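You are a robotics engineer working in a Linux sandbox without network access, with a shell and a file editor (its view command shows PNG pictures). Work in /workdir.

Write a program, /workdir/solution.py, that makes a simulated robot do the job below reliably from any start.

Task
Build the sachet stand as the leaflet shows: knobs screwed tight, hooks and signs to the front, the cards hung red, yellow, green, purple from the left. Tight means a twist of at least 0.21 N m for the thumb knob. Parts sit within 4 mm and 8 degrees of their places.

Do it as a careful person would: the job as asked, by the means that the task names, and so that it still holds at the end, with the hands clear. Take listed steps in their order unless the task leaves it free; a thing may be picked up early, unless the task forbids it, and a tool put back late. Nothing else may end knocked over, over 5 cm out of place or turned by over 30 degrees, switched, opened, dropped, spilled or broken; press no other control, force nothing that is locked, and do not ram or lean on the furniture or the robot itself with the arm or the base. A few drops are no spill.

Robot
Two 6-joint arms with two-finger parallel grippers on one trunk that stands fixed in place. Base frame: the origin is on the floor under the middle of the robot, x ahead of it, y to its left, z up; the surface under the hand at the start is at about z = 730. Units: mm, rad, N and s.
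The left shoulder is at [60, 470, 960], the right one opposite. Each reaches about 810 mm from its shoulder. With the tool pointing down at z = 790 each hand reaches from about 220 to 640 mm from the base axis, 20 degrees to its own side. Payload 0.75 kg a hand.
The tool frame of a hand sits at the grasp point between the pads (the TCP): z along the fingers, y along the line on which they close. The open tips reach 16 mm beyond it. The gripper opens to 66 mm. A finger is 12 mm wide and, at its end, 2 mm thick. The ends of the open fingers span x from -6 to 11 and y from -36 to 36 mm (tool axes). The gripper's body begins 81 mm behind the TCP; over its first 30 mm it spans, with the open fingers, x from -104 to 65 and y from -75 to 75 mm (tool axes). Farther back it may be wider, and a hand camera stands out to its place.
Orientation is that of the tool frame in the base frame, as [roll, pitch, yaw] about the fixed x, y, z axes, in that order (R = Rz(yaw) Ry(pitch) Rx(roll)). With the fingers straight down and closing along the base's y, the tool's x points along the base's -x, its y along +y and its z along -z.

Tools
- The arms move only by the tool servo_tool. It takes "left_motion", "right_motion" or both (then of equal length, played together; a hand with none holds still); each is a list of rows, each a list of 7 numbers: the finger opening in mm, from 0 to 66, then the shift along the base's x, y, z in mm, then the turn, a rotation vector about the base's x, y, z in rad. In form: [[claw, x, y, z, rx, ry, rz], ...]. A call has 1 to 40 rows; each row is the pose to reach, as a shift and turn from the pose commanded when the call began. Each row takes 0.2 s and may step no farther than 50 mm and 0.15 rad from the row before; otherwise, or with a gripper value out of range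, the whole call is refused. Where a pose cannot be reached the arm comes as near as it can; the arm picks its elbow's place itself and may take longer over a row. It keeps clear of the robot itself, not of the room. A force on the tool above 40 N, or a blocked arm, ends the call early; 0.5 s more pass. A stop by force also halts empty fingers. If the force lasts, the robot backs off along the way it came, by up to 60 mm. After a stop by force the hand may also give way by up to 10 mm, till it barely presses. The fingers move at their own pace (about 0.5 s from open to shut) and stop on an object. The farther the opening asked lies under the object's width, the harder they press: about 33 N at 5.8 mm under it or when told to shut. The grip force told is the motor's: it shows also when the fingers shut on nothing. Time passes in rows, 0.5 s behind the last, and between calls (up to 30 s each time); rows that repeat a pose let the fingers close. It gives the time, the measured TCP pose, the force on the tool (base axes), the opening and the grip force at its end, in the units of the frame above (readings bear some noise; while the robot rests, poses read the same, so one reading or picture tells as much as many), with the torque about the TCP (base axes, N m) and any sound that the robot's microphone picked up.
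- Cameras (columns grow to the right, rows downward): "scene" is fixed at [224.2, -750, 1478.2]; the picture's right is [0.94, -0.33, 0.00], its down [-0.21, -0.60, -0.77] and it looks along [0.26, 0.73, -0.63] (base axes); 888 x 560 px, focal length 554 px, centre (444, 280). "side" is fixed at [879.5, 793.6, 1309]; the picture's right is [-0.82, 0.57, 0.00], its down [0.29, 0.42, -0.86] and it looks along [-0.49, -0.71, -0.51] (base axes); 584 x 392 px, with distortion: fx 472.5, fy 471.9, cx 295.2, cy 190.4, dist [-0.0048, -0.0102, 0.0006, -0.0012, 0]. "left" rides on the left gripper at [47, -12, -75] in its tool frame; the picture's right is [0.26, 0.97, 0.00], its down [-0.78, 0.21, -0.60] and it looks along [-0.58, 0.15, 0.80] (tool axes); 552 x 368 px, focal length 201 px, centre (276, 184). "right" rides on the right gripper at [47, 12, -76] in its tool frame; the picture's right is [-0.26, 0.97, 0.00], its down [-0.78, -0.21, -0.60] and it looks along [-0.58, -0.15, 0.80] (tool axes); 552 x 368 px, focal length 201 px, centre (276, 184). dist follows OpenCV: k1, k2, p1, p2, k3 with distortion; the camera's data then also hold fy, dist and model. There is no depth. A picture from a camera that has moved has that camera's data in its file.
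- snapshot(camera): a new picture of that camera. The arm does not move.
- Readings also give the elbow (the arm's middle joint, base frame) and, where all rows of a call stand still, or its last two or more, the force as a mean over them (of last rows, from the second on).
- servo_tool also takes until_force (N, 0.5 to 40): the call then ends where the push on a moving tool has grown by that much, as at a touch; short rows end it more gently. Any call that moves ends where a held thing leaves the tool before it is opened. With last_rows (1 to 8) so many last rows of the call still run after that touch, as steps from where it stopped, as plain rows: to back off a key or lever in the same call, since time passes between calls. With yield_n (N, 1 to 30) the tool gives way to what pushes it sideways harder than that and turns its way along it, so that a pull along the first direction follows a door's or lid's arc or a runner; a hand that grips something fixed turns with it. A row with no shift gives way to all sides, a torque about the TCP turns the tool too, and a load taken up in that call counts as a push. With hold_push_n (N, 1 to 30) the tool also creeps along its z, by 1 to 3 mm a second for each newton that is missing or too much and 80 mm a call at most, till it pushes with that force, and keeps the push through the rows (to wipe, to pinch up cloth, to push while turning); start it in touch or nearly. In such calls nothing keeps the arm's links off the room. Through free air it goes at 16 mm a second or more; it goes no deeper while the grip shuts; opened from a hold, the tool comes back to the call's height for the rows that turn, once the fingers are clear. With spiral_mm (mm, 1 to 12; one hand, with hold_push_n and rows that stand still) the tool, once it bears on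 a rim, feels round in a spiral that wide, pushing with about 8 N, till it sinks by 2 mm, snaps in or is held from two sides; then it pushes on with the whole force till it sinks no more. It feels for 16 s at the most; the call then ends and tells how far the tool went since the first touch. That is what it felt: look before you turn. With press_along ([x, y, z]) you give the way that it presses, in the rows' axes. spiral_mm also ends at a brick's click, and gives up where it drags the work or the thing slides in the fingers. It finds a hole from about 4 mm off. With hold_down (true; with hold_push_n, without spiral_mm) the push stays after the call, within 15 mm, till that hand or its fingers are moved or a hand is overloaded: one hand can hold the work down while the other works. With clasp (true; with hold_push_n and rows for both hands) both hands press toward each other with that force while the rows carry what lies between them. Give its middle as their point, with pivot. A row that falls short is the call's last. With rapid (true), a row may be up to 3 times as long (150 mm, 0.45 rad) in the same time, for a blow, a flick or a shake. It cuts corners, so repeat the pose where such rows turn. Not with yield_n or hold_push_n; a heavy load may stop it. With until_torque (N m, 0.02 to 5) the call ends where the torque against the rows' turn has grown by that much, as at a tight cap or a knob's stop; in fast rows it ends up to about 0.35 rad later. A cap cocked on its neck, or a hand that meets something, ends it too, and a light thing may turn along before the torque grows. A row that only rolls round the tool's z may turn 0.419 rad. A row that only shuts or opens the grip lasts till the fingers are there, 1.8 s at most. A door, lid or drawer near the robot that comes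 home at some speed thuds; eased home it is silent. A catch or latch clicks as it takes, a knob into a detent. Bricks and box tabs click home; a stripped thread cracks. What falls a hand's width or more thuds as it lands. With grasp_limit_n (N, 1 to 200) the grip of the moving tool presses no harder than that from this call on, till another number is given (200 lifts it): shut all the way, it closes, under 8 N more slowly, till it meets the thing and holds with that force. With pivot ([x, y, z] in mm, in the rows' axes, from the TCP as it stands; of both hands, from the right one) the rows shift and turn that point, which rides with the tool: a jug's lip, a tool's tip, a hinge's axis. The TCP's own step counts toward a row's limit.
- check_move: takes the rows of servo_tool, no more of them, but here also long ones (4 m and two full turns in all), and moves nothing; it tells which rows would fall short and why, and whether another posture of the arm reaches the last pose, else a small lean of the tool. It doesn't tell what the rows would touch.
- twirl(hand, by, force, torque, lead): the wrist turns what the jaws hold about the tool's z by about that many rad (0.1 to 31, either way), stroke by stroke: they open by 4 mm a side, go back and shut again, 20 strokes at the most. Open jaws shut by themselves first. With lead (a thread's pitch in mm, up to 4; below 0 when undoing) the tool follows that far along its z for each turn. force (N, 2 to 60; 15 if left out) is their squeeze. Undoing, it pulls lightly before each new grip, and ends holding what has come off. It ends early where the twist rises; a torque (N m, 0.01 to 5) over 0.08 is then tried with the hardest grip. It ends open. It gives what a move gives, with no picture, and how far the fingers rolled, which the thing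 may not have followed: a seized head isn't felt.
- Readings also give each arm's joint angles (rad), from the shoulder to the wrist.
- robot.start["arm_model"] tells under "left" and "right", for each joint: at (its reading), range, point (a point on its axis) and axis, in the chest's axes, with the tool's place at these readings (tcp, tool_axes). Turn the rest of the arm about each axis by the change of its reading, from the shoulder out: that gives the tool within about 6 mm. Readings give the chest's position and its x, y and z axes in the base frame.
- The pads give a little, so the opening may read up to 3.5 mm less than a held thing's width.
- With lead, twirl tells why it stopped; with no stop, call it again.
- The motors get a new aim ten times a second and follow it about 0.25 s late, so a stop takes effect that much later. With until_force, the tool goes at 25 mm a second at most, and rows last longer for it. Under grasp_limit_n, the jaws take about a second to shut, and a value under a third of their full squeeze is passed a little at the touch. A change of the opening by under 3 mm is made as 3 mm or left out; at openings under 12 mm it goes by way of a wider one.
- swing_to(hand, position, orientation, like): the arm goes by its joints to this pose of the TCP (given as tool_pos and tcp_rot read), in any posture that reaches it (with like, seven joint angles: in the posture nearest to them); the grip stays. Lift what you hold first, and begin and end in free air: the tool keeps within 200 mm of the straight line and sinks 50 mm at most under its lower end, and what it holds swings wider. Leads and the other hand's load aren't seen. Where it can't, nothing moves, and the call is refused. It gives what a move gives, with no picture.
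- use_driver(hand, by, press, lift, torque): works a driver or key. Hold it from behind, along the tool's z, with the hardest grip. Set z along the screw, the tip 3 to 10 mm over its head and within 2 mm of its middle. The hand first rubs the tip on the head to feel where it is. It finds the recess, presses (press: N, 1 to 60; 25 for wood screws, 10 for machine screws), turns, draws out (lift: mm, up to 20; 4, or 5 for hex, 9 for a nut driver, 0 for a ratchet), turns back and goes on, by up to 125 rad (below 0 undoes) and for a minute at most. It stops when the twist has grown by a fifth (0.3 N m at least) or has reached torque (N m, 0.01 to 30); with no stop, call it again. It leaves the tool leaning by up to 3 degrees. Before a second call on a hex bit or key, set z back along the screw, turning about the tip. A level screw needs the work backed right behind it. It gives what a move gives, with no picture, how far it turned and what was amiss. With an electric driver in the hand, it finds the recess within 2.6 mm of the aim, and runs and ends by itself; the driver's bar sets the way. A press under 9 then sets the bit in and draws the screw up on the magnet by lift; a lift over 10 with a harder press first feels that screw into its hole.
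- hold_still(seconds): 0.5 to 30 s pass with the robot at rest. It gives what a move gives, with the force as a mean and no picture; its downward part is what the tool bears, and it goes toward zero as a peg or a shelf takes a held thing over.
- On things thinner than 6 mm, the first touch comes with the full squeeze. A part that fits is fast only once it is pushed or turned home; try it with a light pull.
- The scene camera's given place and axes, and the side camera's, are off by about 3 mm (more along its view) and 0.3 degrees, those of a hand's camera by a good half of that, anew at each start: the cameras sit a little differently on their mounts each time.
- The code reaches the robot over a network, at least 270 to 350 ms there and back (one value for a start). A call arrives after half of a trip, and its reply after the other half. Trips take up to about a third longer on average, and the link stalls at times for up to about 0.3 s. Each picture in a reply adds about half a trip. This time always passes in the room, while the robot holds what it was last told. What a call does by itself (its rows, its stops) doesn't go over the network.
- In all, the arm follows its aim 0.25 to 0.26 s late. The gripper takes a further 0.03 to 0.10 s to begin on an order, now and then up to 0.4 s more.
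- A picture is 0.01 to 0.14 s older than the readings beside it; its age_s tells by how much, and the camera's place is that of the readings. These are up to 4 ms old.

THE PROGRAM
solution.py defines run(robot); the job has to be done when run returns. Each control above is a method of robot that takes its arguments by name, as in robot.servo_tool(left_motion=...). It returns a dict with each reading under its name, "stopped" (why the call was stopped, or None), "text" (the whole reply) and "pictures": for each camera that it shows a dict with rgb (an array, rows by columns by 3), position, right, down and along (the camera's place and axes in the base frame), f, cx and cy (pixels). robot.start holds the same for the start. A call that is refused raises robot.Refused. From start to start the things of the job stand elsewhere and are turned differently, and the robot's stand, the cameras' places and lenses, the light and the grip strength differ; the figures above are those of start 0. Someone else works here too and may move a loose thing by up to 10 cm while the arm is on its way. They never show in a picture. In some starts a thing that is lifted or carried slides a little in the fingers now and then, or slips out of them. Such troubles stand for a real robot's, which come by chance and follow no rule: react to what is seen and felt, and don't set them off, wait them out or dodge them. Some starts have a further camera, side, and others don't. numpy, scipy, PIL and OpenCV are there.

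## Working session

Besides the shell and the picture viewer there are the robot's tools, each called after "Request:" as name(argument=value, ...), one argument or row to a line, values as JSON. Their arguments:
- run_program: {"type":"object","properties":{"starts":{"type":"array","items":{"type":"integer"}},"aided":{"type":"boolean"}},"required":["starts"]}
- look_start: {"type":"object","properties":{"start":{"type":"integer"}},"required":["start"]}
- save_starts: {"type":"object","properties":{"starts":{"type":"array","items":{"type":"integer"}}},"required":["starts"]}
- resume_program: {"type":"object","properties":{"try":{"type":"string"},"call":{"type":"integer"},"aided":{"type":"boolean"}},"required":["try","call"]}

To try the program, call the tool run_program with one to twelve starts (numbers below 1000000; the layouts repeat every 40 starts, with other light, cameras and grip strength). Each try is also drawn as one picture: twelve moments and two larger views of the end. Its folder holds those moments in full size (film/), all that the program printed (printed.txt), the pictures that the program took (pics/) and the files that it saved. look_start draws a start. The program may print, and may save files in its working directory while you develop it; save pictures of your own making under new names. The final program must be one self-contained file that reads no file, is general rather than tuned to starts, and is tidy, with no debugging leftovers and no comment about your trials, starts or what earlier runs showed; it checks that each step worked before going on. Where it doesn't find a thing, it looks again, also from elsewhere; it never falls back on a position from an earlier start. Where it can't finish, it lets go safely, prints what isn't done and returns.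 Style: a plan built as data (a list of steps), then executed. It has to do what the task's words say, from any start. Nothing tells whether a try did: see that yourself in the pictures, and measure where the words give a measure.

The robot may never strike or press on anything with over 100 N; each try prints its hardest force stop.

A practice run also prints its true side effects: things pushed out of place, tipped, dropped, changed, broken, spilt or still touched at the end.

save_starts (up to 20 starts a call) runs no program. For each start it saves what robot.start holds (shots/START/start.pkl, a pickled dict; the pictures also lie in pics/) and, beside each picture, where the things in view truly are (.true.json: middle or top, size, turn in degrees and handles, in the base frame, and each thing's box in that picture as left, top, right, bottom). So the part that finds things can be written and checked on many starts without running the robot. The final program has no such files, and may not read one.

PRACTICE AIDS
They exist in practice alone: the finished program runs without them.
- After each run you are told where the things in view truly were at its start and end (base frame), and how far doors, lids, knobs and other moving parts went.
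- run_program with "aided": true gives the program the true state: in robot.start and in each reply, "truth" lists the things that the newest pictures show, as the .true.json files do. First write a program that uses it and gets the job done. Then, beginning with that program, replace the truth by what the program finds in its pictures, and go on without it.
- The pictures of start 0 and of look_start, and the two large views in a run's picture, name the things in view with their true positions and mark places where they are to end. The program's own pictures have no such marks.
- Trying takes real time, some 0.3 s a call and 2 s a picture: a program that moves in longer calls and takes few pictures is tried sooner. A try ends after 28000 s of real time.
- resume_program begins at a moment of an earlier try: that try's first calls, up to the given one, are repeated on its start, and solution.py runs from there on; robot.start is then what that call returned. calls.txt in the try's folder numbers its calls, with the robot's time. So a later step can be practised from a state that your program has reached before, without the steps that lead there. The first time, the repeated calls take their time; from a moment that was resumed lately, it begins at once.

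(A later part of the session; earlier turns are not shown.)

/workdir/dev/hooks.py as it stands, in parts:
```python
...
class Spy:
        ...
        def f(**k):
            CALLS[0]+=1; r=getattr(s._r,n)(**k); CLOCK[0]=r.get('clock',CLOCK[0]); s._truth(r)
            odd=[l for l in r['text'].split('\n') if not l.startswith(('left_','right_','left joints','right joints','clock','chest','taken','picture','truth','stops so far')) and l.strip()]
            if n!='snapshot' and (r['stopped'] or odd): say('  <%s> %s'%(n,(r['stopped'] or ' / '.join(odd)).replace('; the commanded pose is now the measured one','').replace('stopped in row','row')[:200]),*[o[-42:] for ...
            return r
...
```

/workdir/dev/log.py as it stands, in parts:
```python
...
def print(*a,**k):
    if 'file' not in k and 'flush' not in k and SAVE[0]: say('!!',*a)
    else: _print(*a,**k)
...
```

View /workdir/v/a.png

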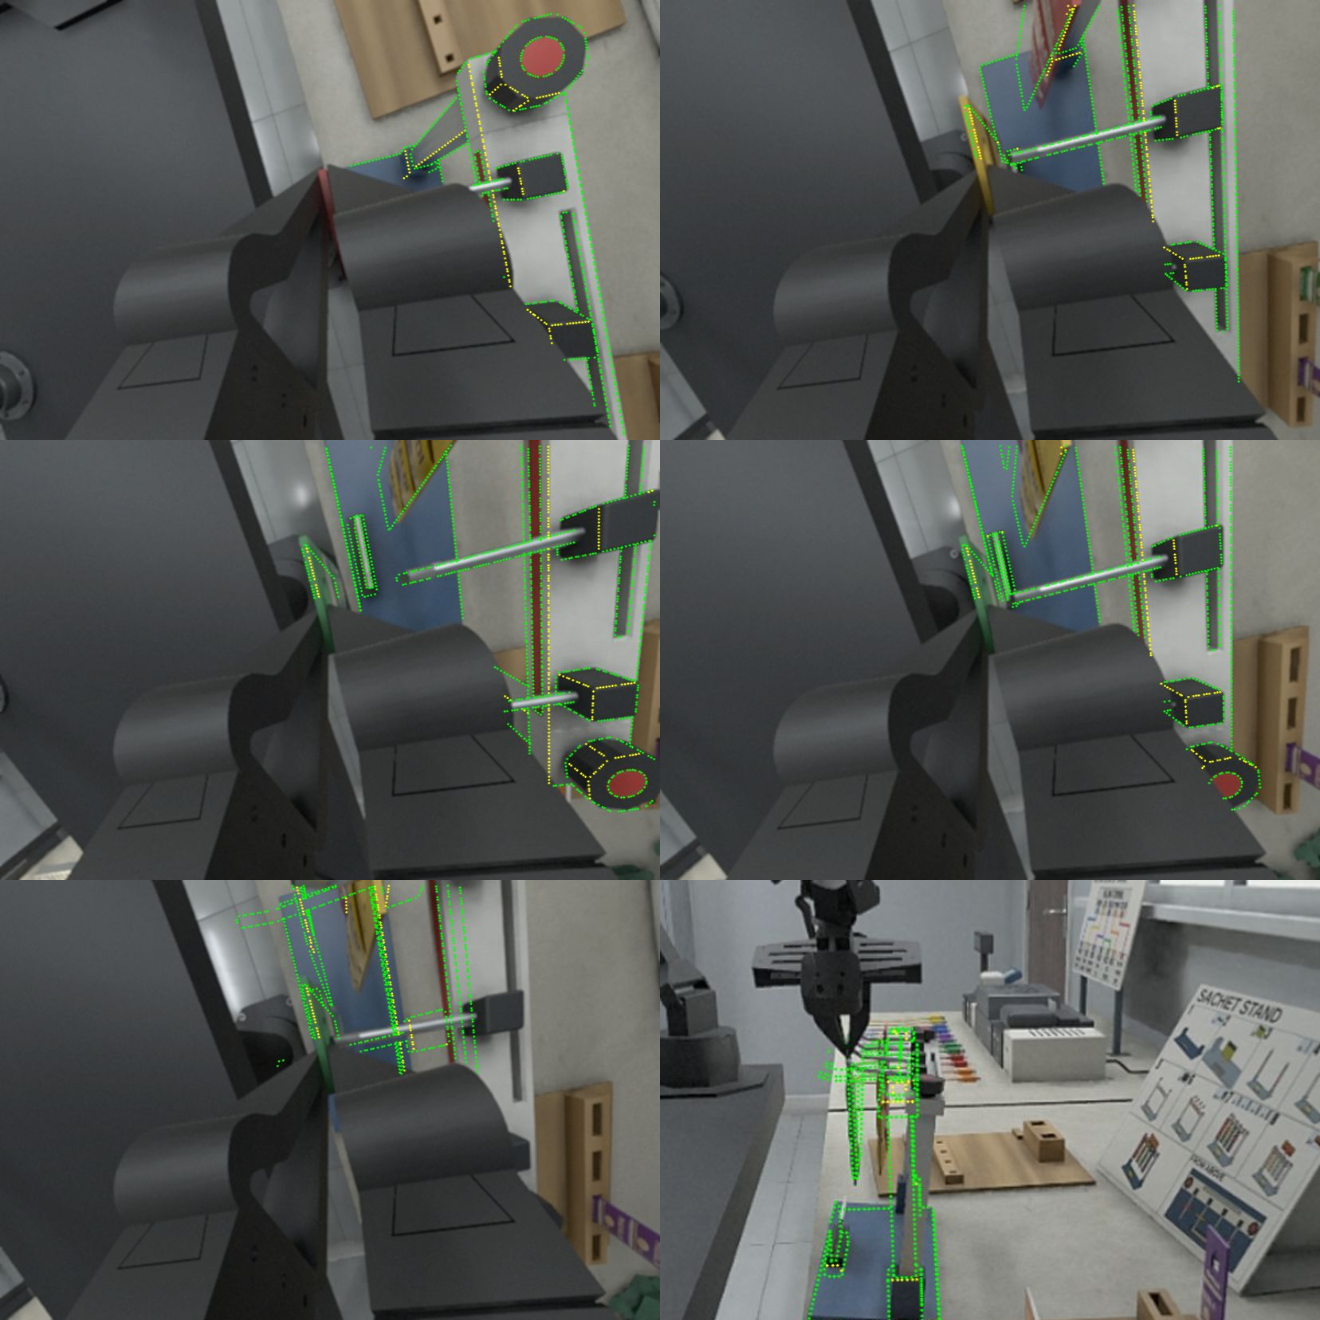

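```bash
cd /workdir && grep -c SHIFTED runs/040_start*/log.txt; grep -h "==" runs/040_start20/log.txt | awk '{printf "%s %s %s|",$1,$2,$4}'; echo; grep -h "==" runs/040_start1/log.txt | awk '{printf "%s %s %s|",$1,$2,$4}'; echo; ./G 40 1 560 95 150 | grep -v lifted
```

```text
runs/040_start1/log.txt:19
runs/040_start10/log.txt:0
runs/040_start20/log.txt:8
runs/040_start25/log.txt:3
[0 0] 0|[20 49] 1|[123 250] 2|[152 306] 3|[222 444] 4|[251 504] 5|[290 582] 6|[869 1567] 7|[932 1698] 8|[973 1788] 9|[1033 1898] 10|[1067 1970] 11|[1101 2037] 12|[1125 2088] 13|[1149 2135] 14|[1174 2186] 15|[1198 2233] 16|[1222 2279] 17|[1247 2328] 18|[1287 2406] 19|
[0 0] 0|[20 54] 1|[137 247] 2|[160 291] 3|[235 454] 4|[288 560] 5|[340 652] 6|[382 744] 7|[442 865] 8|[488 958] 9|[550 1083] 10|[598 1194] 11|[850 1662] 12|[874 1713] 13|[941 1844] 14|[966 1894] 15|[990 1945] 16|
[566 1122] hover [-0.5 -0.4 6.1 | -1.4 1.8 0.4] sd 0.3 0.3 0.7 Fz -5
[567 1130] feel_in [0.6 -0.3 -12.0 | -1.4 2.2 0.5] sd 0.8 1.0 1.3 Fz 4
[568 1132] push_home [0.7 1.5 -11.7 | 0.5 0.1 0.0] sd 1.2 1.5 1.8 Fz 20
[573 1138]   verify hook 3 1.4 moved 0.0 -0.3 -0.1 est [313. -32. 953.] y-95 t2 truth d[-1. -4.  1.] y-94 t2
[573 1138] seated hook 3 -0.1 0.3 0.0 est [313. -32. 953.] y-95 t2 truth d[-1. -4.  1.] y-94 t2
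[578 1159]   verify hook 3 2.6 moved 0.3 -0.9 0.6 est [314. -33. 953.] y-95 t3 truth d[-2. -3.  1.] y-94 t2
[583 1168] took hook 3 (341.2 -36.2 969.9 | -178.9 -2.8 -5.2) gap 14.0 sq 26 F [ 9. 13.  5.]
[591 1178] hover [-0.2 -0.3 4.9 | -3.0 2.2 0.1] sd 0.4 0.3 0.6 Fz -1
[592 1185] feel_in [0.7 -1.6 -13.1 | -3.5 1.3 0.1] sd 0.9 0.9 1.0 Fz 7
[593 1188] push_home [0.8 -0.5 -13.3 | 0.2 -0.1 0.1] sd 1.4 1.3 1.3 Fz 25
[598 1194]   verify hook 3 2.8 moved 0.0 -0.1 -0.2 est [310. -96. 953.] y-95 t2 truth d[-2. -2.  2.] y-94 t0
[598 1194] seated hook 3 -0.0 0.3 -0.1 est [310. -96. 953.] y-95 t2 truth d[-2. -2.  2.] y-94 t0
[598 1194] == 11 put a hook into hole 3
[603 1216]   verify hook 1 2.0 moved -0.6 -1.6 -0.0 est [393. 378. 754.] y-89 t3 truth d[-2. -0.  0.] y-89 t4
[608 1225] took hook 1 (418.5 378.0 767.1 | -179.6 -44.5 1.2) gap 14.0 sq 26 F [ 2. -1.  0.]
[618 1244] SHIFTED hook 1
[622 1251] SHIFTED hook 1
[625 1258] hover [-0.8 -1.2 5.3 | -1.7 1.8 -0.0] sd 2.7 1.5 2.4 Fz 2
[626 1264] feel_in [-1.2 -2.1 0.8 | -1.5 1.5 -0.1] sd 2.7 1.7 2.6 Fz -1
[628 1266] SHIFTED hook 1
[633 1272] SHIFTED hook 1
[636 1276] SHIFTED hook 1
[636 1276] hover [-0.4 -0.9 4.1 | -1.2 1.6 -0.1] sd 0.4 0.5 1.2 Fz 2
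[637 1284] feel_in [-1.8 -3.8 -5.6 | -1.3 1.7 -0.1] sd 1.1 1.2 1.9 Fz 9
[638 1287] push_home [-0.0 -2.8 -5.2 | -0.0 -0.4 0.2] sd 1.4 1.6 2.3 Fz 24
[639 1290] push_home [0.7 -3.4 -5.6 | -0.4 -0.2 0.1] sd 1.5 1.7 2.4 Fz 3
[640 1294] push_home [1.0 -3.1 -5.6 | -0.2 -0.4 0.2] sd 1.6 1.8 2.5 Fz 8
[647 1302] SHIFTED hook 1
[651 1314] hover [-0.4 -1.4 4.6 | -2.0 2.1 -0.1] sd 0.7 0.4 1.0 Fz 0
[652 1321] feel_in [0.2 -1.5 1.5 | -1.6 1.6 0.0] sd 1.0 1.0 1.5 Fz 7
[660 1330] hover [-0.1 -0.1 7.4 | -2.3 2.3 0.2] sd 1.0 0.4 1.0 Fz -6
[661 1337] feel_in [-0.9 1.7 0.2 | -1.8 1.9 0.4] sd 1.3 1.0 1.5 Fz 15
[672 1351] hover [-0.4 -0.1 4.1 | -2.2 1.7 -0.4] sd 0.3 0.4 0.8 Fz -4
[673 1358] feel_in [0.8 0.6 0.9 | -1.6 1.1 -0.4] sd 0.8 0.9 1.2 Fz 16
[681 1367] hover [-0.2 -0.1 5.8 | -1.9 1.6 0.0] sd 0.3 0.4 0.9 Fz 6
[682 1374] feel_in [0.2 0.8 0.7 | -1.4 1.2 -0.1] sd 0.8 1.0 1.3 Fz 9
[683 1376] !! put a hook into hole 3: the hook 1 does not go in
[696 1391] hover [-0.7 -0.2 5.0 | -1.9 2.2 0.4] sd 0.3 0.4 0.9 Fz 1
[697 1398] feel_in [-0.1 1.1 0.7 | -1.1 1.7 0.5] sd 0.8 1.0 1.3 Fz 16
[704 1405] hover [-0.6 -0.5 6.0 | -1.7 2.4 0.3] sd 0.3 0.4 0.9 Fz -4
[705 1412] feel_in [0.1 0.6 1.0 | -1.0 1.9 0.3] sd 0.8 1.0 1.3 Fz 9
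[711 1418] hover [-0.7 -0.7 6.2 | -1.5 2.3 0.3] sd 0.3 0.4 0.9 Fz -0
[712 1425] feel_in [0.0 0.6 0.3 | -0.8 1.9 0.5] sd 0.8 1.0 1.3 Fz 20
[720 1434] hover [-0.0 -0.4 6.5 | -1.2 2.1 0.5] sd 0.3 0.4 0.9 Fz -5
[721 1441] feel_in [0.3 -0.0 0.8 | -0.7 1.8 0.5] sd 0.8 0.9 1.3 Fz 14
[733 1456] hover [-0.4 -0.4 4.9 | -1.2 2.7 0.6] sd 0.3 0.4 0.9 Fz 4
[734 1463] feel_in [-0.1 0.4 0.3 | -0.4 2.3 0.8] sd 0.9 1.0 1.4 Fz 16
[746 1478] hover [-0.0 -1.0 6.6 | -0.8 3.1 0.9] sd 0.3 0.3 0.9 Fz -2
[747 1485] feel_in [0.6 -0.5 -0.1 | -0.1 2.9 0.9] sd 0.9 1.0 1.3 Fz 14
[748 1487] !! put a hook into hole 3: the hook 1 does not go in
[764 1507] hover [-0.8 -0.8 4.8 | -1.8 2.2 0.4] sd 0.3 0.3 0.9 Fz -7
[765 1514] feel_in [-0.3 -0.5 0.1 | -1.3 1.7 0.3] sd 0.8 1.0 1.4 Fz 9
[772 1522] hover [-0.8 -0.5 5.6 | -1.5 2.0 0.2] sd 0.3 0.3 0.9 Fz -2
[773 1529] feel_in [-0.1 0.2 -0.2 | -1.1 1.7 0.1] sd 0.8 0.9 1.3 Fz 6
[781 1537] hover [-0.5 -0.8 5.8 | -1.8 2.5 0.5] sd 0.3 0.3 0.9 Fz -1
[782 1545] feel_in [0.4 -1.0 -0.0 | -1.5 2.1 0.3] sd 0.7 0.9 1.3 Fz 1
[790 1553] hover [-1.0 -0.9 5.7 | -1.7 2.4 0.5] sd 0.3 0.3 0.9 Fz -4
[791 1561] feel_in [-0.5 -0.4 0.2 | -1.1 2.0 0.4] sd 0.8 1.0 1.4 Fz 5
[801 1572] hover [-0.2 -0.3 5.0 | -1.0 2.6 0.5] sd 0.4 0.5 1.0 Fz -2
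[802 1579] feel_in [0.5 -0.4 0.1 | -0.6 2.1 0.4] sd 0.8 1.0 1.4 Fz 4
[815 1596] hover [-0.1 -0.9 5.4 | -0.7 2.3 0.4] sd 0.4 0.4 0.9 Fz 2
[816 1602] feel_in [0.4 -0.2 0.6 | 0.0 1.8 0.3] sd 0.9 1.0 1.4 Fz 16
[817 1604] !! put a hook into hole 3: the hook 1 does not go in
[829 1619] hover [-0.6 0.2 6.2 | -1.9 1.9 0.0] sd 0.4 0.3 0.9 Fz 2
[830 1626] feel_in [-0.6 -0.3 -0.8 | -1.3 1.7 -0.1] sd 0.9 1.0 1.4 Fz 12
[831 1629] push_home [-0.2 1.3 -0.8 | 0.7 0.1 -0.3] sd 1.3 1.4 1.9 Fz 17
[833 1631] SHIFTED hook 1
[843 1645] hover [-0.1 -1.0 3.1 | -2.3 1.7 -0.2] sd 0.2 0.3 0.4 Fz -1
[844 1652] feel_in [0.3 -1.3 -4.8 | -1.8 2.0 -0.6] sd 0.7 0.9 1.1 Fz 8
[845 1656] push_home [1.1 0.3 -12.2 | 0.5 0.4 -0.4] sd 1.1 1.4 1.6 Fz 12
```

```bash
cd /workdir && ls runs/040_start1/o | grep "^06[01238].*jpg\|^083.*jpg" | tr '\n' ' '; awk '{c=$1; gsub(/\[/,"",c); if (c+0>=606 && c+0<=637 || c+0>=681 && c+0<=682|| c+0>=833 && c+0<=843) print}' runs/040_start1/log.txt | cut -c1-150; python3 - <<'E'
import cv2,numpy as np,glob
d='runs/040_start1/'
fs=[sorted(glob.glob(d+'o/%04d_left.jpg'%t)) for t in range(609,845)]
fs=[f[0] for f in fs if f]
pick=[fs[0]]+[f for f in fs if any(t in f for t in('0618','0622','0636','0681','0833'))]
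print(pick)
b=[cv2.resize(cv2.imread(f)[60:380,200:680],(660,440)) for f in pick]
while len(b)<6: b.append(b[-1]*0)
cv2.imwrite('v/a.png',np.vstack([np.hstack(b[i:i+2]) for i in (0,2,4)]))
E
```

```text
0603_left.jpg 0605_left.jpg 0612_left.jpg 0613_scene.jpg 0614_side.jpg 0618_left.jpg 0622_left.jpg 0628_left.jpg 0629_scene.jpg 0630_side.jpg 0633_left.jpg 0636_left.jpg 0681_left.jpg 0689_left.jpg 0833_left.jpg 0834_scene.jpg 0835_side.jpg 0839_left.jpg [608 1225] took hook 1 (418.5 378.0 767.1 | -179.6 -44.5 1.2) gap 14.0 sq 26 F [ 2. -1.  0.]
[610 1229] lifted (416.3 377.7 803.7 | -179.8 -44.5 1.2) gap 14.0 sq 26 F [ 3. -3. -4.]
[612 1237]   look left z2.8 h1:72/110 bar:90/293 foot:80/15 h3:91/12 k1:63/75 k2:46/7 (0.2s)
[613 1237]   look scene z1.6 bar:97/40 foot:99/27 (0.1s)
[614 1237]   look side z2.2 h1:78/11 bar:76/69 foot:86/216 plate:88/18 p1:100/64 p2:96/26 h3:100/35 k1:51/31 k2:100/5 (0.1s)
[618 1244] SHIFTED hook 1
[618 1244]   look left z3.2 h1:83/90 bar:95/362 foot:55/16 p2:40/5 h3:92/27 k1:59/91 (0.3s)
[622 1251] SHIFTED hook 1
[622 1251]   look left z2.3 h1:72/91 bar:95/415 foot:57/13 plate:100/5 h3:89/28 k1:59/94 (0.2s)
[625 1258] hover [-0.8 -1.2 5.3 | -1.7 1.8 -0.0] sd 2.7 1.5 2.4 Fz 2
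[626 1264] feel_in [-1.2 -2.1 0.8 | -1.5 1.5 -0.1] sd 2.7 1.7 2.6 Fz -1
[627 1266] lifted (337.7 -34.8 995.2 | -178.8 -18.4 -4.0) gap 14.0 sq 26 F [-12.  29. -10.]
[628 1266] SHIFTED hook 1
[628 1266]   look left z1.3 h1:66/91 bar:98/448 foot:33/19 h3:84/38 k1:63/103 (0.3s)
[629 1266]   look scene z0.7 bar:97/35 foot:93/29 (0.1s)
[630 1266]   look side z1.6 h1:48/18 bar:75/70 foot:84/194 plate:88/18 p1:100/64 p2:96/27 h3:100/35 k1:59/31 k2:92/7 (0.1s)
[633 1272] SHIFTED hook 1
[633 1272]   look left z2.1 h1:57/81 bar:95/502 foot:88/99 h3:76/69 k1:60/115 (0.3s)
[636 1276] SHIFTED hook 1
[636 1276]   look left z1.4 h1:56/86 bar:97/504 foot:90/98 h3:81/66 k1:62/113 (0.3s)
[636 1276] hover [-0.4 -0.9 4.1 | -1.2 1.6 -0.1] sd 0.4 0.5 1.2 Fz 2
[637 1284] feel_in [-1.8 -3.8 -5.6 | -1.3 1.7 -0.1] sd 1.1 1.2 1.9 Fz 9
[681 1367]   look left z0.9 h1:88/99 bar:97/396 foot:87/7 h3:45/26 k1:67/87 (0.1s)
[681 1367] hover [-0.2 -0.1 5.8 | -1.9 1.6 0.0] sd 0.3 0.4 0.9 Fz 6
[682 1374] feel_in [0.2 0.8 0.7 | -1.4 1.2 -0.1] sd 0.8 1.0 1.3 Fz 9
[833 1631] SHIFTED hook 1
[833 1631]   look left z3.2 h1:79/121 bar:92/359 foot:85/7 h3:42/21 k1:69/79 (0.3s)
[834 1631]   look scene z0.4 bar:87/24 foot:98/23 (0.1s)
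[835 1631]   look side z0.8 h1:42/6 bar:69/65 foot:87/217 plate:84/19 p1:82/63 p2:96/26 h3:58/36 k1:63/34 k2:100/5 (0.1s)
[839 1639]   look left z1.9 h1:93/121 bar:82/412 foot:78/14 p2:90/43 h3:40/22 k1:59/79 (0.2s)
[843 1645]   look left z1.1 h1:95/123 bar:79/404 foot:98/10 p2:93/43 h3:35/17 k1:62/67 (0.2s)
[843 1645] hover [-0.1 -1.0 3.1 | -2.3 1.7 -0.2] sd 0.2 0.3 0.4 Fz -1
['runs/040_start1/o/0612_left.jpg', 'runs/040_start1/o/0618_left.jpg', 'runs/040_start1/o/0622_left.jpg', 'runs/040_start1/o/0636_left.jpg', 'runs/040_start1/o/0681_left.jpg', 'runs/040_start1/o/0833_left.jpg']
```

View /workdir/v/a.png

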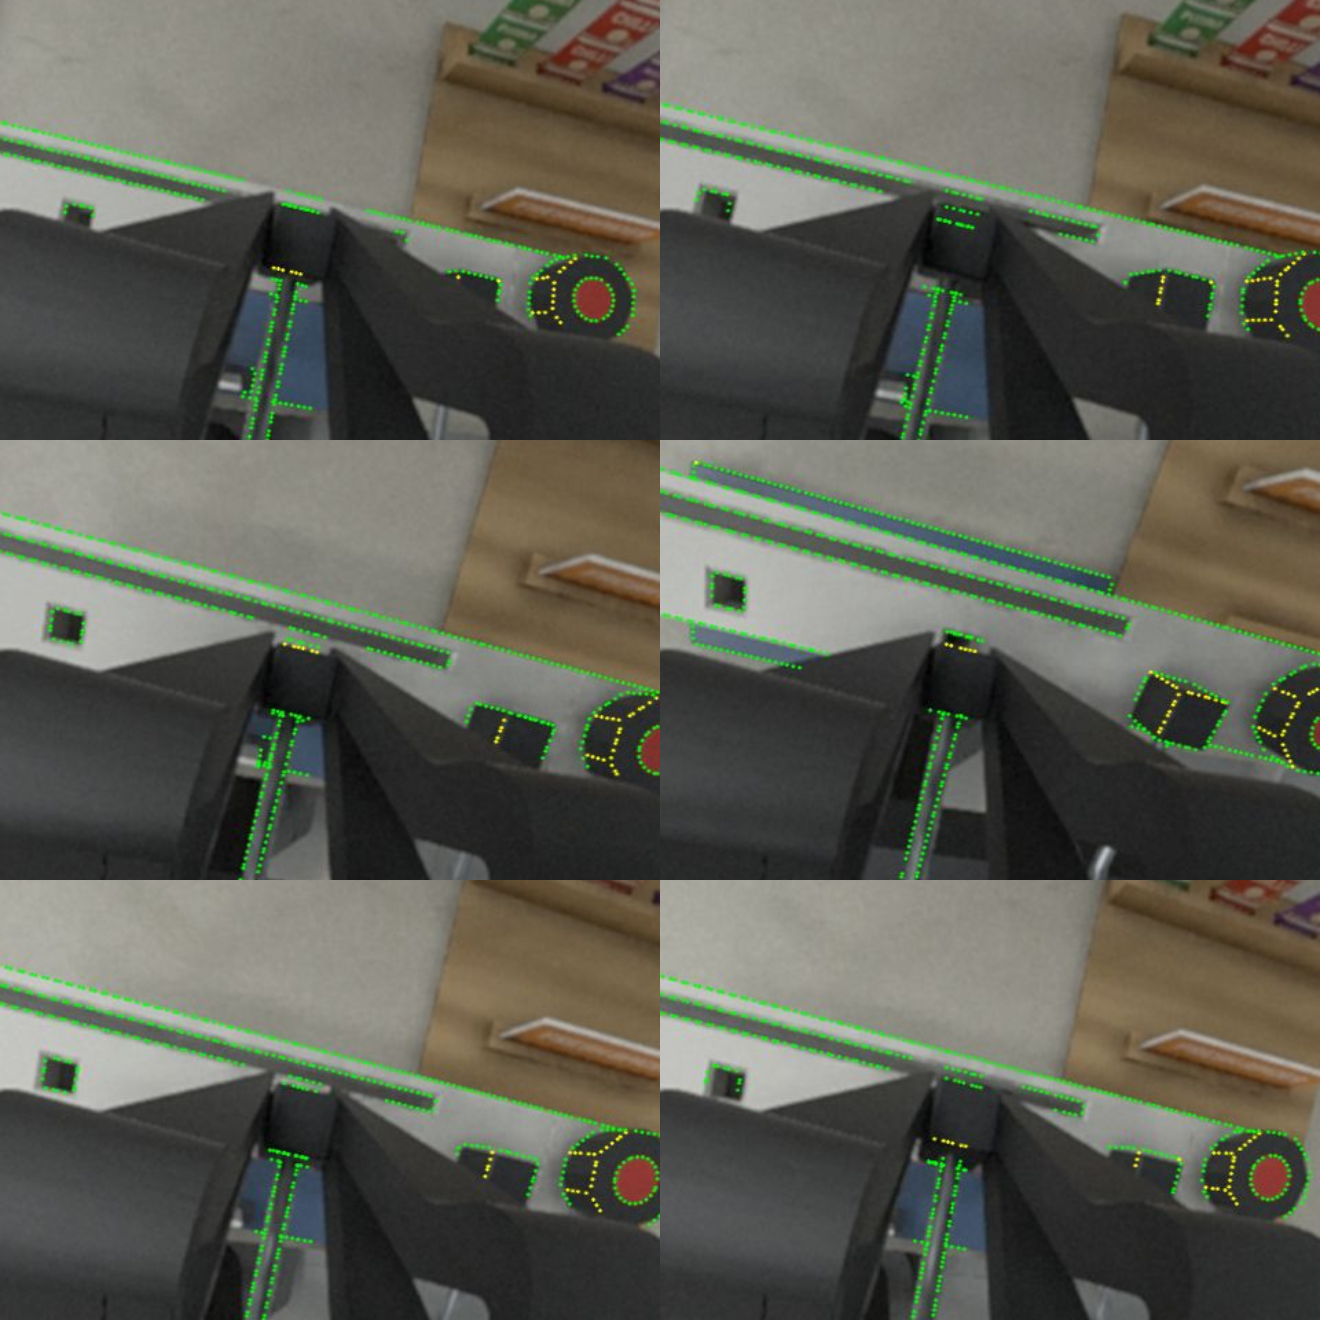

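```bash
cd /workdir && ./G 40 20 288 75 150 | grep -v lifted; grep "!!\|SHIFTED" runs/040_start20/log.txt | cut -c1-120
```

```text
[290 582]   verify bar 7.4 moved 0.2 0.6 -0.1 est [347.  30. 945.] y-94 t0 truth d[ 1. -0.  0.] y-94 t0
[290 582] seated bar -0.6 0.8 -0.0 est [347.  30. 945.] y-94 t0 truth d[ 1. -0.  0.] y-94 t0
[290 582] == 6 set the right knob on its stud
[292 588]   verify knob 2 3.4 moved -0.4 0.3 -0.0 est [493. 259. 746.] y18 t0 truth d[ 2. -2.  0.] y-93 t0
[296 596] took knob 2 (496.2 263.4 754.3 | -179.9 -31.8 -116.8) gap 26.9 sq 25 F [ 4. -1.  0.]
[304 618] hover [-0.5 0.6 5.5 | -0.1 -0.6 0.4] sd 0.5 0.7 0.9 Fz 3
[305 625] feel_in [1.5 0.6 1.9 | -0.4 -0.4 0.3] sd 0.8 1.0 1.5 Fz 4
[319 643] hover [-0.1 -0.6 5.9 | -0.3 -0.7 0.3] sd 0.8 0.8 1.2 Fz -4
[320 649] feel_in [0.2 0.1 2.3 | -0.5 -0.1 0.4] sd 1.0 1.1 1.6 Fz 10
[326 654] hover [0.0 -0.1 4.2 | -0.3 -0.7 0.5] sd 0.5 0.6 1.0 Fz 3
[327 662] feel_in [0.4 1.0 0.9 | -0.7 -0.3 0.2] sd 0.8 0.9 1.5 Fz 5
[338 675] hover [-0.5 0.3 4.0 | -0.9 -0.4 0.4] sd 0.6 0.7 1.1 Fz -6
[339 681] feel_in [-0.3 1.0 0.3 | -0.9 -0.1 0.2] sd 0.8 0.9 1.5 Fz 3
[348 690] hover [-0.2 0.3 3.6 | -1.0 -0.3 0.8] sd 0.4 0.5 0.9 Fz -1
[349 697] feel_in [-1.3 1.1 0.8 | -1.2 0.2 0.5] sd 0.7 0.9 1.4 Fz 7
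[364 717] hover [0.1 0.1 5.7 | -0.8 -1.2 0.7] sd 0.7 0.7 1.1 Fz 1
[365 723] feel_in [-0.6 -0.9 1.9 | -1.2 -0.8 0.7] sd 0.9 1.0 1.4 Fz 6
[366 725] !! set the right knob on its stud: the knob 2 does not go in
[377 737] hover [-0.7 -0.1 4.9 | -0.1 -0.1 0.2] sd 0.5 0.6 0.9 Fz -4
[378 744] feel_in [-0.8 -0.8 1.9 | -0.7 0.1 0.2] sd 0.8 1.0 1.4 Fz 13
[384 750] hover [-0.4 0.2 6.7 | -0.3 0.1 0.4] sd 0.4 0.6 0.8 Fz 5
[385 757] feel_in [-1.6 -0.7 1.0 | -0.9 0.4 0.1] sd 0.8 1.0 1.2 Fz 14
[396 769] hover [-0.1 0.5 4.9 | -0.4 -0.3 0.2] sd 0.4 0.6 1.0 Fz -8
[397 776] feel_in [0.2 -0.1 1.6 | -0.6 0.3 0.3] sd 0.8 0.9 1.5 Fz 9
[408 789] hover [-0.5 0.1 4.9 | -0.5 -0.1 0.4] sd 0.4 0.6 1.0 Fz -5
[409 796] feel_in [-0.8 0.0 2.1 | -0.7 0.3 0.4] sd 0.7 0.9 1.5 Fz 10
[416 802] hover [0.2 0.6 3.7 | -0.0 -0.8 0.4] sd 0.4 0.5 1.0 Fz 3
[417 810] feel_in [-0.4 0.8 0.3 | -0.1 -0.4 0.2] sd 0.6 0.9 1.4 Fz 6
[424 816] hover [-0.6 0.4 6.3 | -0.2 -0.4 0.3] sd 0.4 0.5 0.9 Fz -6
[425 824] feel_in [-2.6 -0.9 0.5 | -0.6 0.4 0.1] sd 0.7 0.9 1.3 Fz 15
[426 826] !! set the right knob on its stud: the knob 2 does not go in
[436 836] hover [0.6 -0.1 5.3 | 0.4 -0.5 0.3] sd 0.4 0.6 1.0 Fz 6
[437 843] feel_in [-1.5 -1.5 0.4 | -0.1 0.3 0.2] sd 0.8 1.0 1.3 Fz 15
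[443 849] hover [0.5 0.5 4.9 | 0.3 -0.5 -0.3] sd 0.4 0.6 0.8 Fz -2
[444 856] feel_in [-0.4 -1.6 1.2 | -0.2 0.1 -0.3] sd 0.8 0.9 1.2 Fz 14
[450 861] hover [-0.0 0.1 4.0 | 0.3 -0.2 -0.4] sd 0.4 0.6 0.9 Fz 1
[451 868] feel_in [-0.0 0.1 1.6 | -0.0 0.3 -0.5] sd 0.7 0.9 1.4 Fz 10
[458 875] hover [0.2 0.0 5.6 | 0.5 0.0 -0.1] sd 0.4 0.5 0.9 Fz 1
[459 882] feel_in [-1.2 -0.4 0.7 | 0.5 0.6 -0.2] sd 0.6 0.9 1.3 Fz 10
[467 891] hover [-0.1 -0.0 5.0 | 0.6 0.3 -0.6] sd 0.4 0.5 0.9 Fz -0
[468 898] feel_in [-0.6 -0.4 0.3 | 0.4 0.9 -0.8] sd 0.7 0.9 1.4 Fz 9
[480 912] hover [0.5 -0.6 7.0 | 0.9 0.1 -0.5] sd 0.5 0.6 1.1 Fz -1
[481 919] feel_in [-0.2 -1.4 1.1 | 0.7 0.8 -0.6] sd 0.8 1.0 1.5 Fz 14
[482 921] !! set the right knob on its stud: the knob 2 does not go in
[492 931] hover [0.2 0.9 4.7 | 0.1 0.0 -0.2] sd 0.4 0.6 0.8 Fz 4
[493 938] feel_in [-0.7 0.9 1.9 | -0.2 0.7 -0.4] sd 0.6 0.9 1.4 Fz 12
[501 947] hover [0.7 -0.3 5.9 | -0.3 0.1 0.2] sd 0.4 0.6 1.0 Fz -4
[502 954] feel_in [0.5 -0.6 2.5 | -0.5 0.8 0.1] sd 0.7 0.9 1.5 Fz 10
[508 959] hover [-0.3 -0.5 4.5 | -0.3 0.1 -0.1] sd 0.4 0.5 0.9 Fz 0
[509 966] feel_in [-0.4 -1.6 2.7 | -0.6 0.7 -0.1] sd 0.7 0.9 1.4 Fz 11
[517 975] hover [0.3 -0.6 5.1 | -0.2 0.1 -0.1] sd 0.4 0.5 0.9 Fz -6
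[518 982] feel_in [0.3 -0.6 2.2 | -0.4 0.5 -0.1] sd 0.6 0.9 1.4 Fz 4
[40 99] SHIFTED foot
[96 206] SHIFTED foot
[189 386] SHIFTED post 1
[189 386] !! stand the right post in its socket: the post 1 does not sit in its place
[219 439] SHIFTED post 1
[366 725] !! set the right knob on its stud: the knob 2 does not go in
[426 826] !! set the right knob on its stud: the knob 2 does not go in
[482 921] !! set the right knob on its stud: the knob 2 does not go in
[545 1026] !! set the right knob on its stud: the knob 2 does not go in
[617 1151] !! set the right knob on its stud: the knob 2 does not go in
[712 1309] !! set the right knob on its stud: the knob 2 does not go in
[794 1445] !! set the right knob on its stud: the knob 2 does not go in
[1146 2130] SHIFTED hook 4
[1168 2178] SHIFTED red card
[1176 2192] SHIFTED yellow card
[1215 2269] SHIFTED green card
```

```bash
cd /workdir && awk '{c=$1; gsub(/\[/,"",c); if (c+0>=290 && c+0<=327 || c+0>=835 && c+0<=870) print}' runs/040_start20/log.txt | cut -c1-150; python3 - <<'E'
import cv2,numpy as np,glob
d='runs/040_start20/'
fs=[f for t in range(292,330) for f in sorted(glob.glob(d+'o/%04d_*.jpg'%t)) if 'left' in f or 'right' in f]
print(fs)
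b=[cv2.resize(cv2.imread(f)[40:400,140:680],(660,440)) for f in fs[1:5]]
cv2.imwrite('v/a.png',np.vstack([np.hstack(b[i:i+2]) for i in (0,2)]))
E
```

```text
[290 582]   look left z1.3 bar:99/354 foot:93/149 plate:100/32 p2:76/13 (0.1s)
[290 582]   verify bar 7.4 moved 0.2 0.6 -0.1 est [347.  30. 945.] y-94 t0 truth d[ 1. -0.  0.] y-94 t0
[290 582] seated bar -0.6 0.8 -0.0 est [347.  30. 945.] y-94 t0 truth d[ 1. -0.  0.] y-94 t0
[290 582] == 6 set the right knob on its stud
[290 582]   way knob 1 7.6 [('left', 20, 38, 'post 1', 0)]
[290 582]   way knob 2 7.0 [('left', 23, 32, 'post 1', 0)]
[292 588]   look left z3.0 k2:96/78 LT:90/429 h2:95/64 h3:97/98 h4:81/111 k1:100/26 (0.1s)
[292 588]   verify knob 2 3.4 moved -0.4 0.3 -0.0 est [493. 259. 746.] y18 t0 truth d[ 2. -2.  0.] y-93 t0
[294 591]   look left z1.9 k2:98/79 LT:91/384 h2:79/24 h3:84/123 h4:83/130 (0.2s)
[296 596] took knob 2 (496.2 263.4 754.3 | -179.9 -31.8 -116.8) gap 26.9 sq 25 F [ 4. -1.  0.]
[297 598] lifted (496.5 262.9 780.0 | 179.9 -31.9 -116.6) gap 26.9 sq 25 F [-0.  1. -1.]
[300 614]   look left z2.5 k2:100/72 foot:86/43 plate:62/8 bar:88/18 (0.1s)
[301 614]   look scene z4.8 k2:73/15 p1:96/76 foot:95/198 plate:100/13 bar:94/225 (0.1s)
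[302 614]   look side z2.0 p1:92/41 foot:88/140 plate:94/17 bar:77/102 (0.1s)
[304 618]   look left z1.5 k2:100/71 foot:82/44 plate:62/8 bar:79/24 (0.0s)
[304 618] hover [-0.5 0.6 5.5 | -0.1 -0.6 0.4] sd 0.5 0.7 0.9 Fz 3
[305 625] feel_in [1.5 0.6 1.9 | -0.4 -0.4 0.3] sd 0.8 1.0 1.5 Fz 4
[306 627] lifted (334.7 -99.1 994.8 | -179.1 -31.6 -49.2) gap 26.9 sq 25 F [ 2. -1. -1.]
[307 627]   look left z1.4 k2:100/78 foot:71/47 plate:90/10 bar:93/16 (0.0s)
[308 627]   look scene z2.4 k2:85/15 p1:97/77 foot:96/205 plate:92/13 bar:96/219 (0.1s)
[309 627]   look side z0.9 p1:91/41 foot:88/135 plate:94/17 bar:77/102 (0.1s)
[313 633]   look left z1.2 k2:100/75 foot:79/46 plate:100/8 bar:95/24 (0.0s)
[316 637]   look left z0.7 k2:100/77 foot:82/47 plate:66/9 bar:94/19 (0.0s)
[319 643] hover [-0.1 -0.6 5.9 | -0.3 -0.7 0.3] sd 0.8 0.8 1.2 Fz -4
[320 649] feel_in [0.2 0.1 2.3 | -0.5 -0.1 0.4] sd 1.0 1.1 1.6 Fz 10
[321 651] lifted (334.9 -100.4 992.9 | -179.1 -33.0 -49.0) gap 26.9 sq 25 F [-7. 17. -8.]
[322 651]   look left z0.6 k2:100/79 foot:79/47 plate:66/9 bar:94/18 (0.0s)
[323 651]   look scene z2.5 k2:82/15 p1:96/76 foot:94/206 plate:92/13 bar:98/217 (0.1s)
[324 651]   look side z0.8 p1:97/41 foot:86/133 plate:94/17 bar:74/102 (0.0s)
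[326 654]   look left z1.3 k2:100/78 foot:78/49 plate:88/9 bar:94/19 (0.0s)
[326 654] hover [0.0 -0.1 4.2 | -0.3 -0.7 0.5] sd 0.5 0.6 1.0 Fz 3
[327 662] feel_in [0.4 1.0 0.9 | -0.7 -0.3 0.2] sd 0.8 0.9 1.5 Fz 5
[836 1510]   look left z2.7 k2:100/78 foot:79/51 plate:70/10 bar:60/20 (0.1s)
[840 1516]   look left z3.0 k2:100/77 foot:88/48 plate:77/9 bar:47/21 (0.1s)
[843 1521] hover [0.3 -0.9 5.1 | 0.3 -0.5 -0.3] sd 0.7 0.7 1.2 Fz -3
[844 1527] feel_in [-0.9 -2.6 -4.1 | 0.2 -0.4 -0.4] sd 0.9 1.0 1.6 Fz 7
[845 1530] push_home [-1.0 -1.7 -3.8 | -0.3 0.3 -0.1] sd 1.1 1.2 1.9 Fz 12
[847 1532]   look left z1.6 k2:100/76 foot:84/51 plate:70/10 bar:81/27 (0.1s)
[848 1534] lifted (329.3 -102.3 981.9 | -179.1 -34.3 -50.2) gap 26.7 sq 25 F [ 1.  1. -3.]
[849 1534]   look left z0.8 k2:100/78 foot:92/50 plate:75/8 bar:30/23 (0.1s)
[850 1534]   look scene z1.6 k2:91/12 p1:80/76 foot:94/210 plate:85/14 bar:40/213 (0.1s)
[851 1534]   look side z0.4 p1:73/41 foot:85/138 plate:100/16 bar:55/105 (0.0s)
[855 1541]   look left z2.6 k2:98/78 foot:91/52 plate:60/10 bar:50/20 (0.1s)
[859 1546]   look left z1.6 k2:98/81 foot:85/51 plate:60/10 bar:100/22 (0.0s)
[862 1552] hover [1.3 -1.5 3.5 | 0.8 0.1 -0.8] sd 1.0 0.8 1.4 Fz 1
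[863 1558] feel_in [-0.1 -2.8 -4.3 | 0.6 0.2 -0.6] sd 1.1 1.0 1.7 Fz 7
[864 1561] push_home [-0.5 -2.5 -4.4 | -0.2 0.4 0.2] sd 1.4 1.2 1.9 Fz 21
[866 1562]   look left z2.2 k2:100/81 foot:87/52 plate:80/10 bar:59/27 (0.1s)
[869 1567]   look left z4.9 k2:100/82 RT:92/217 foot:78/108 plate:86/23 header:89/48 bar:90/44 (0.1s)
[869 1567]   verify knob 2 3.6 moved 1.4 -0.7 1.8 est [ 333. -106.  968.] y84 t0 truth d[ 2.  1. -1.] y-28 t0
[869 1567] seated knob 2 -0.3 -1.3 1.6 est [ 333. -106.  968.] y84 t0 truth d[ 2.  1. -1.] y-28 t0
[869 1567] == 7 screw the right knob tight
['runs/040_start20/o/0292_left.jpg', 'runs/040_start20/o/0294_left.jpg', 'runs/040_start20/o/0300_left.jpg', 'runs/040_start20/o/0304_left.jpg', 'runs/040_start20/o/0307_left.jpg', 'runs/040_start20/o/0313_left.jpg', 'runs/040_start20/o/0316_left.jpg', 'runs/040_start20/o/0322_left.jpg', 'runs/040_start20/o/0326_left.jpg', 'runs/040_start20/o/0329_left.jpg']
```

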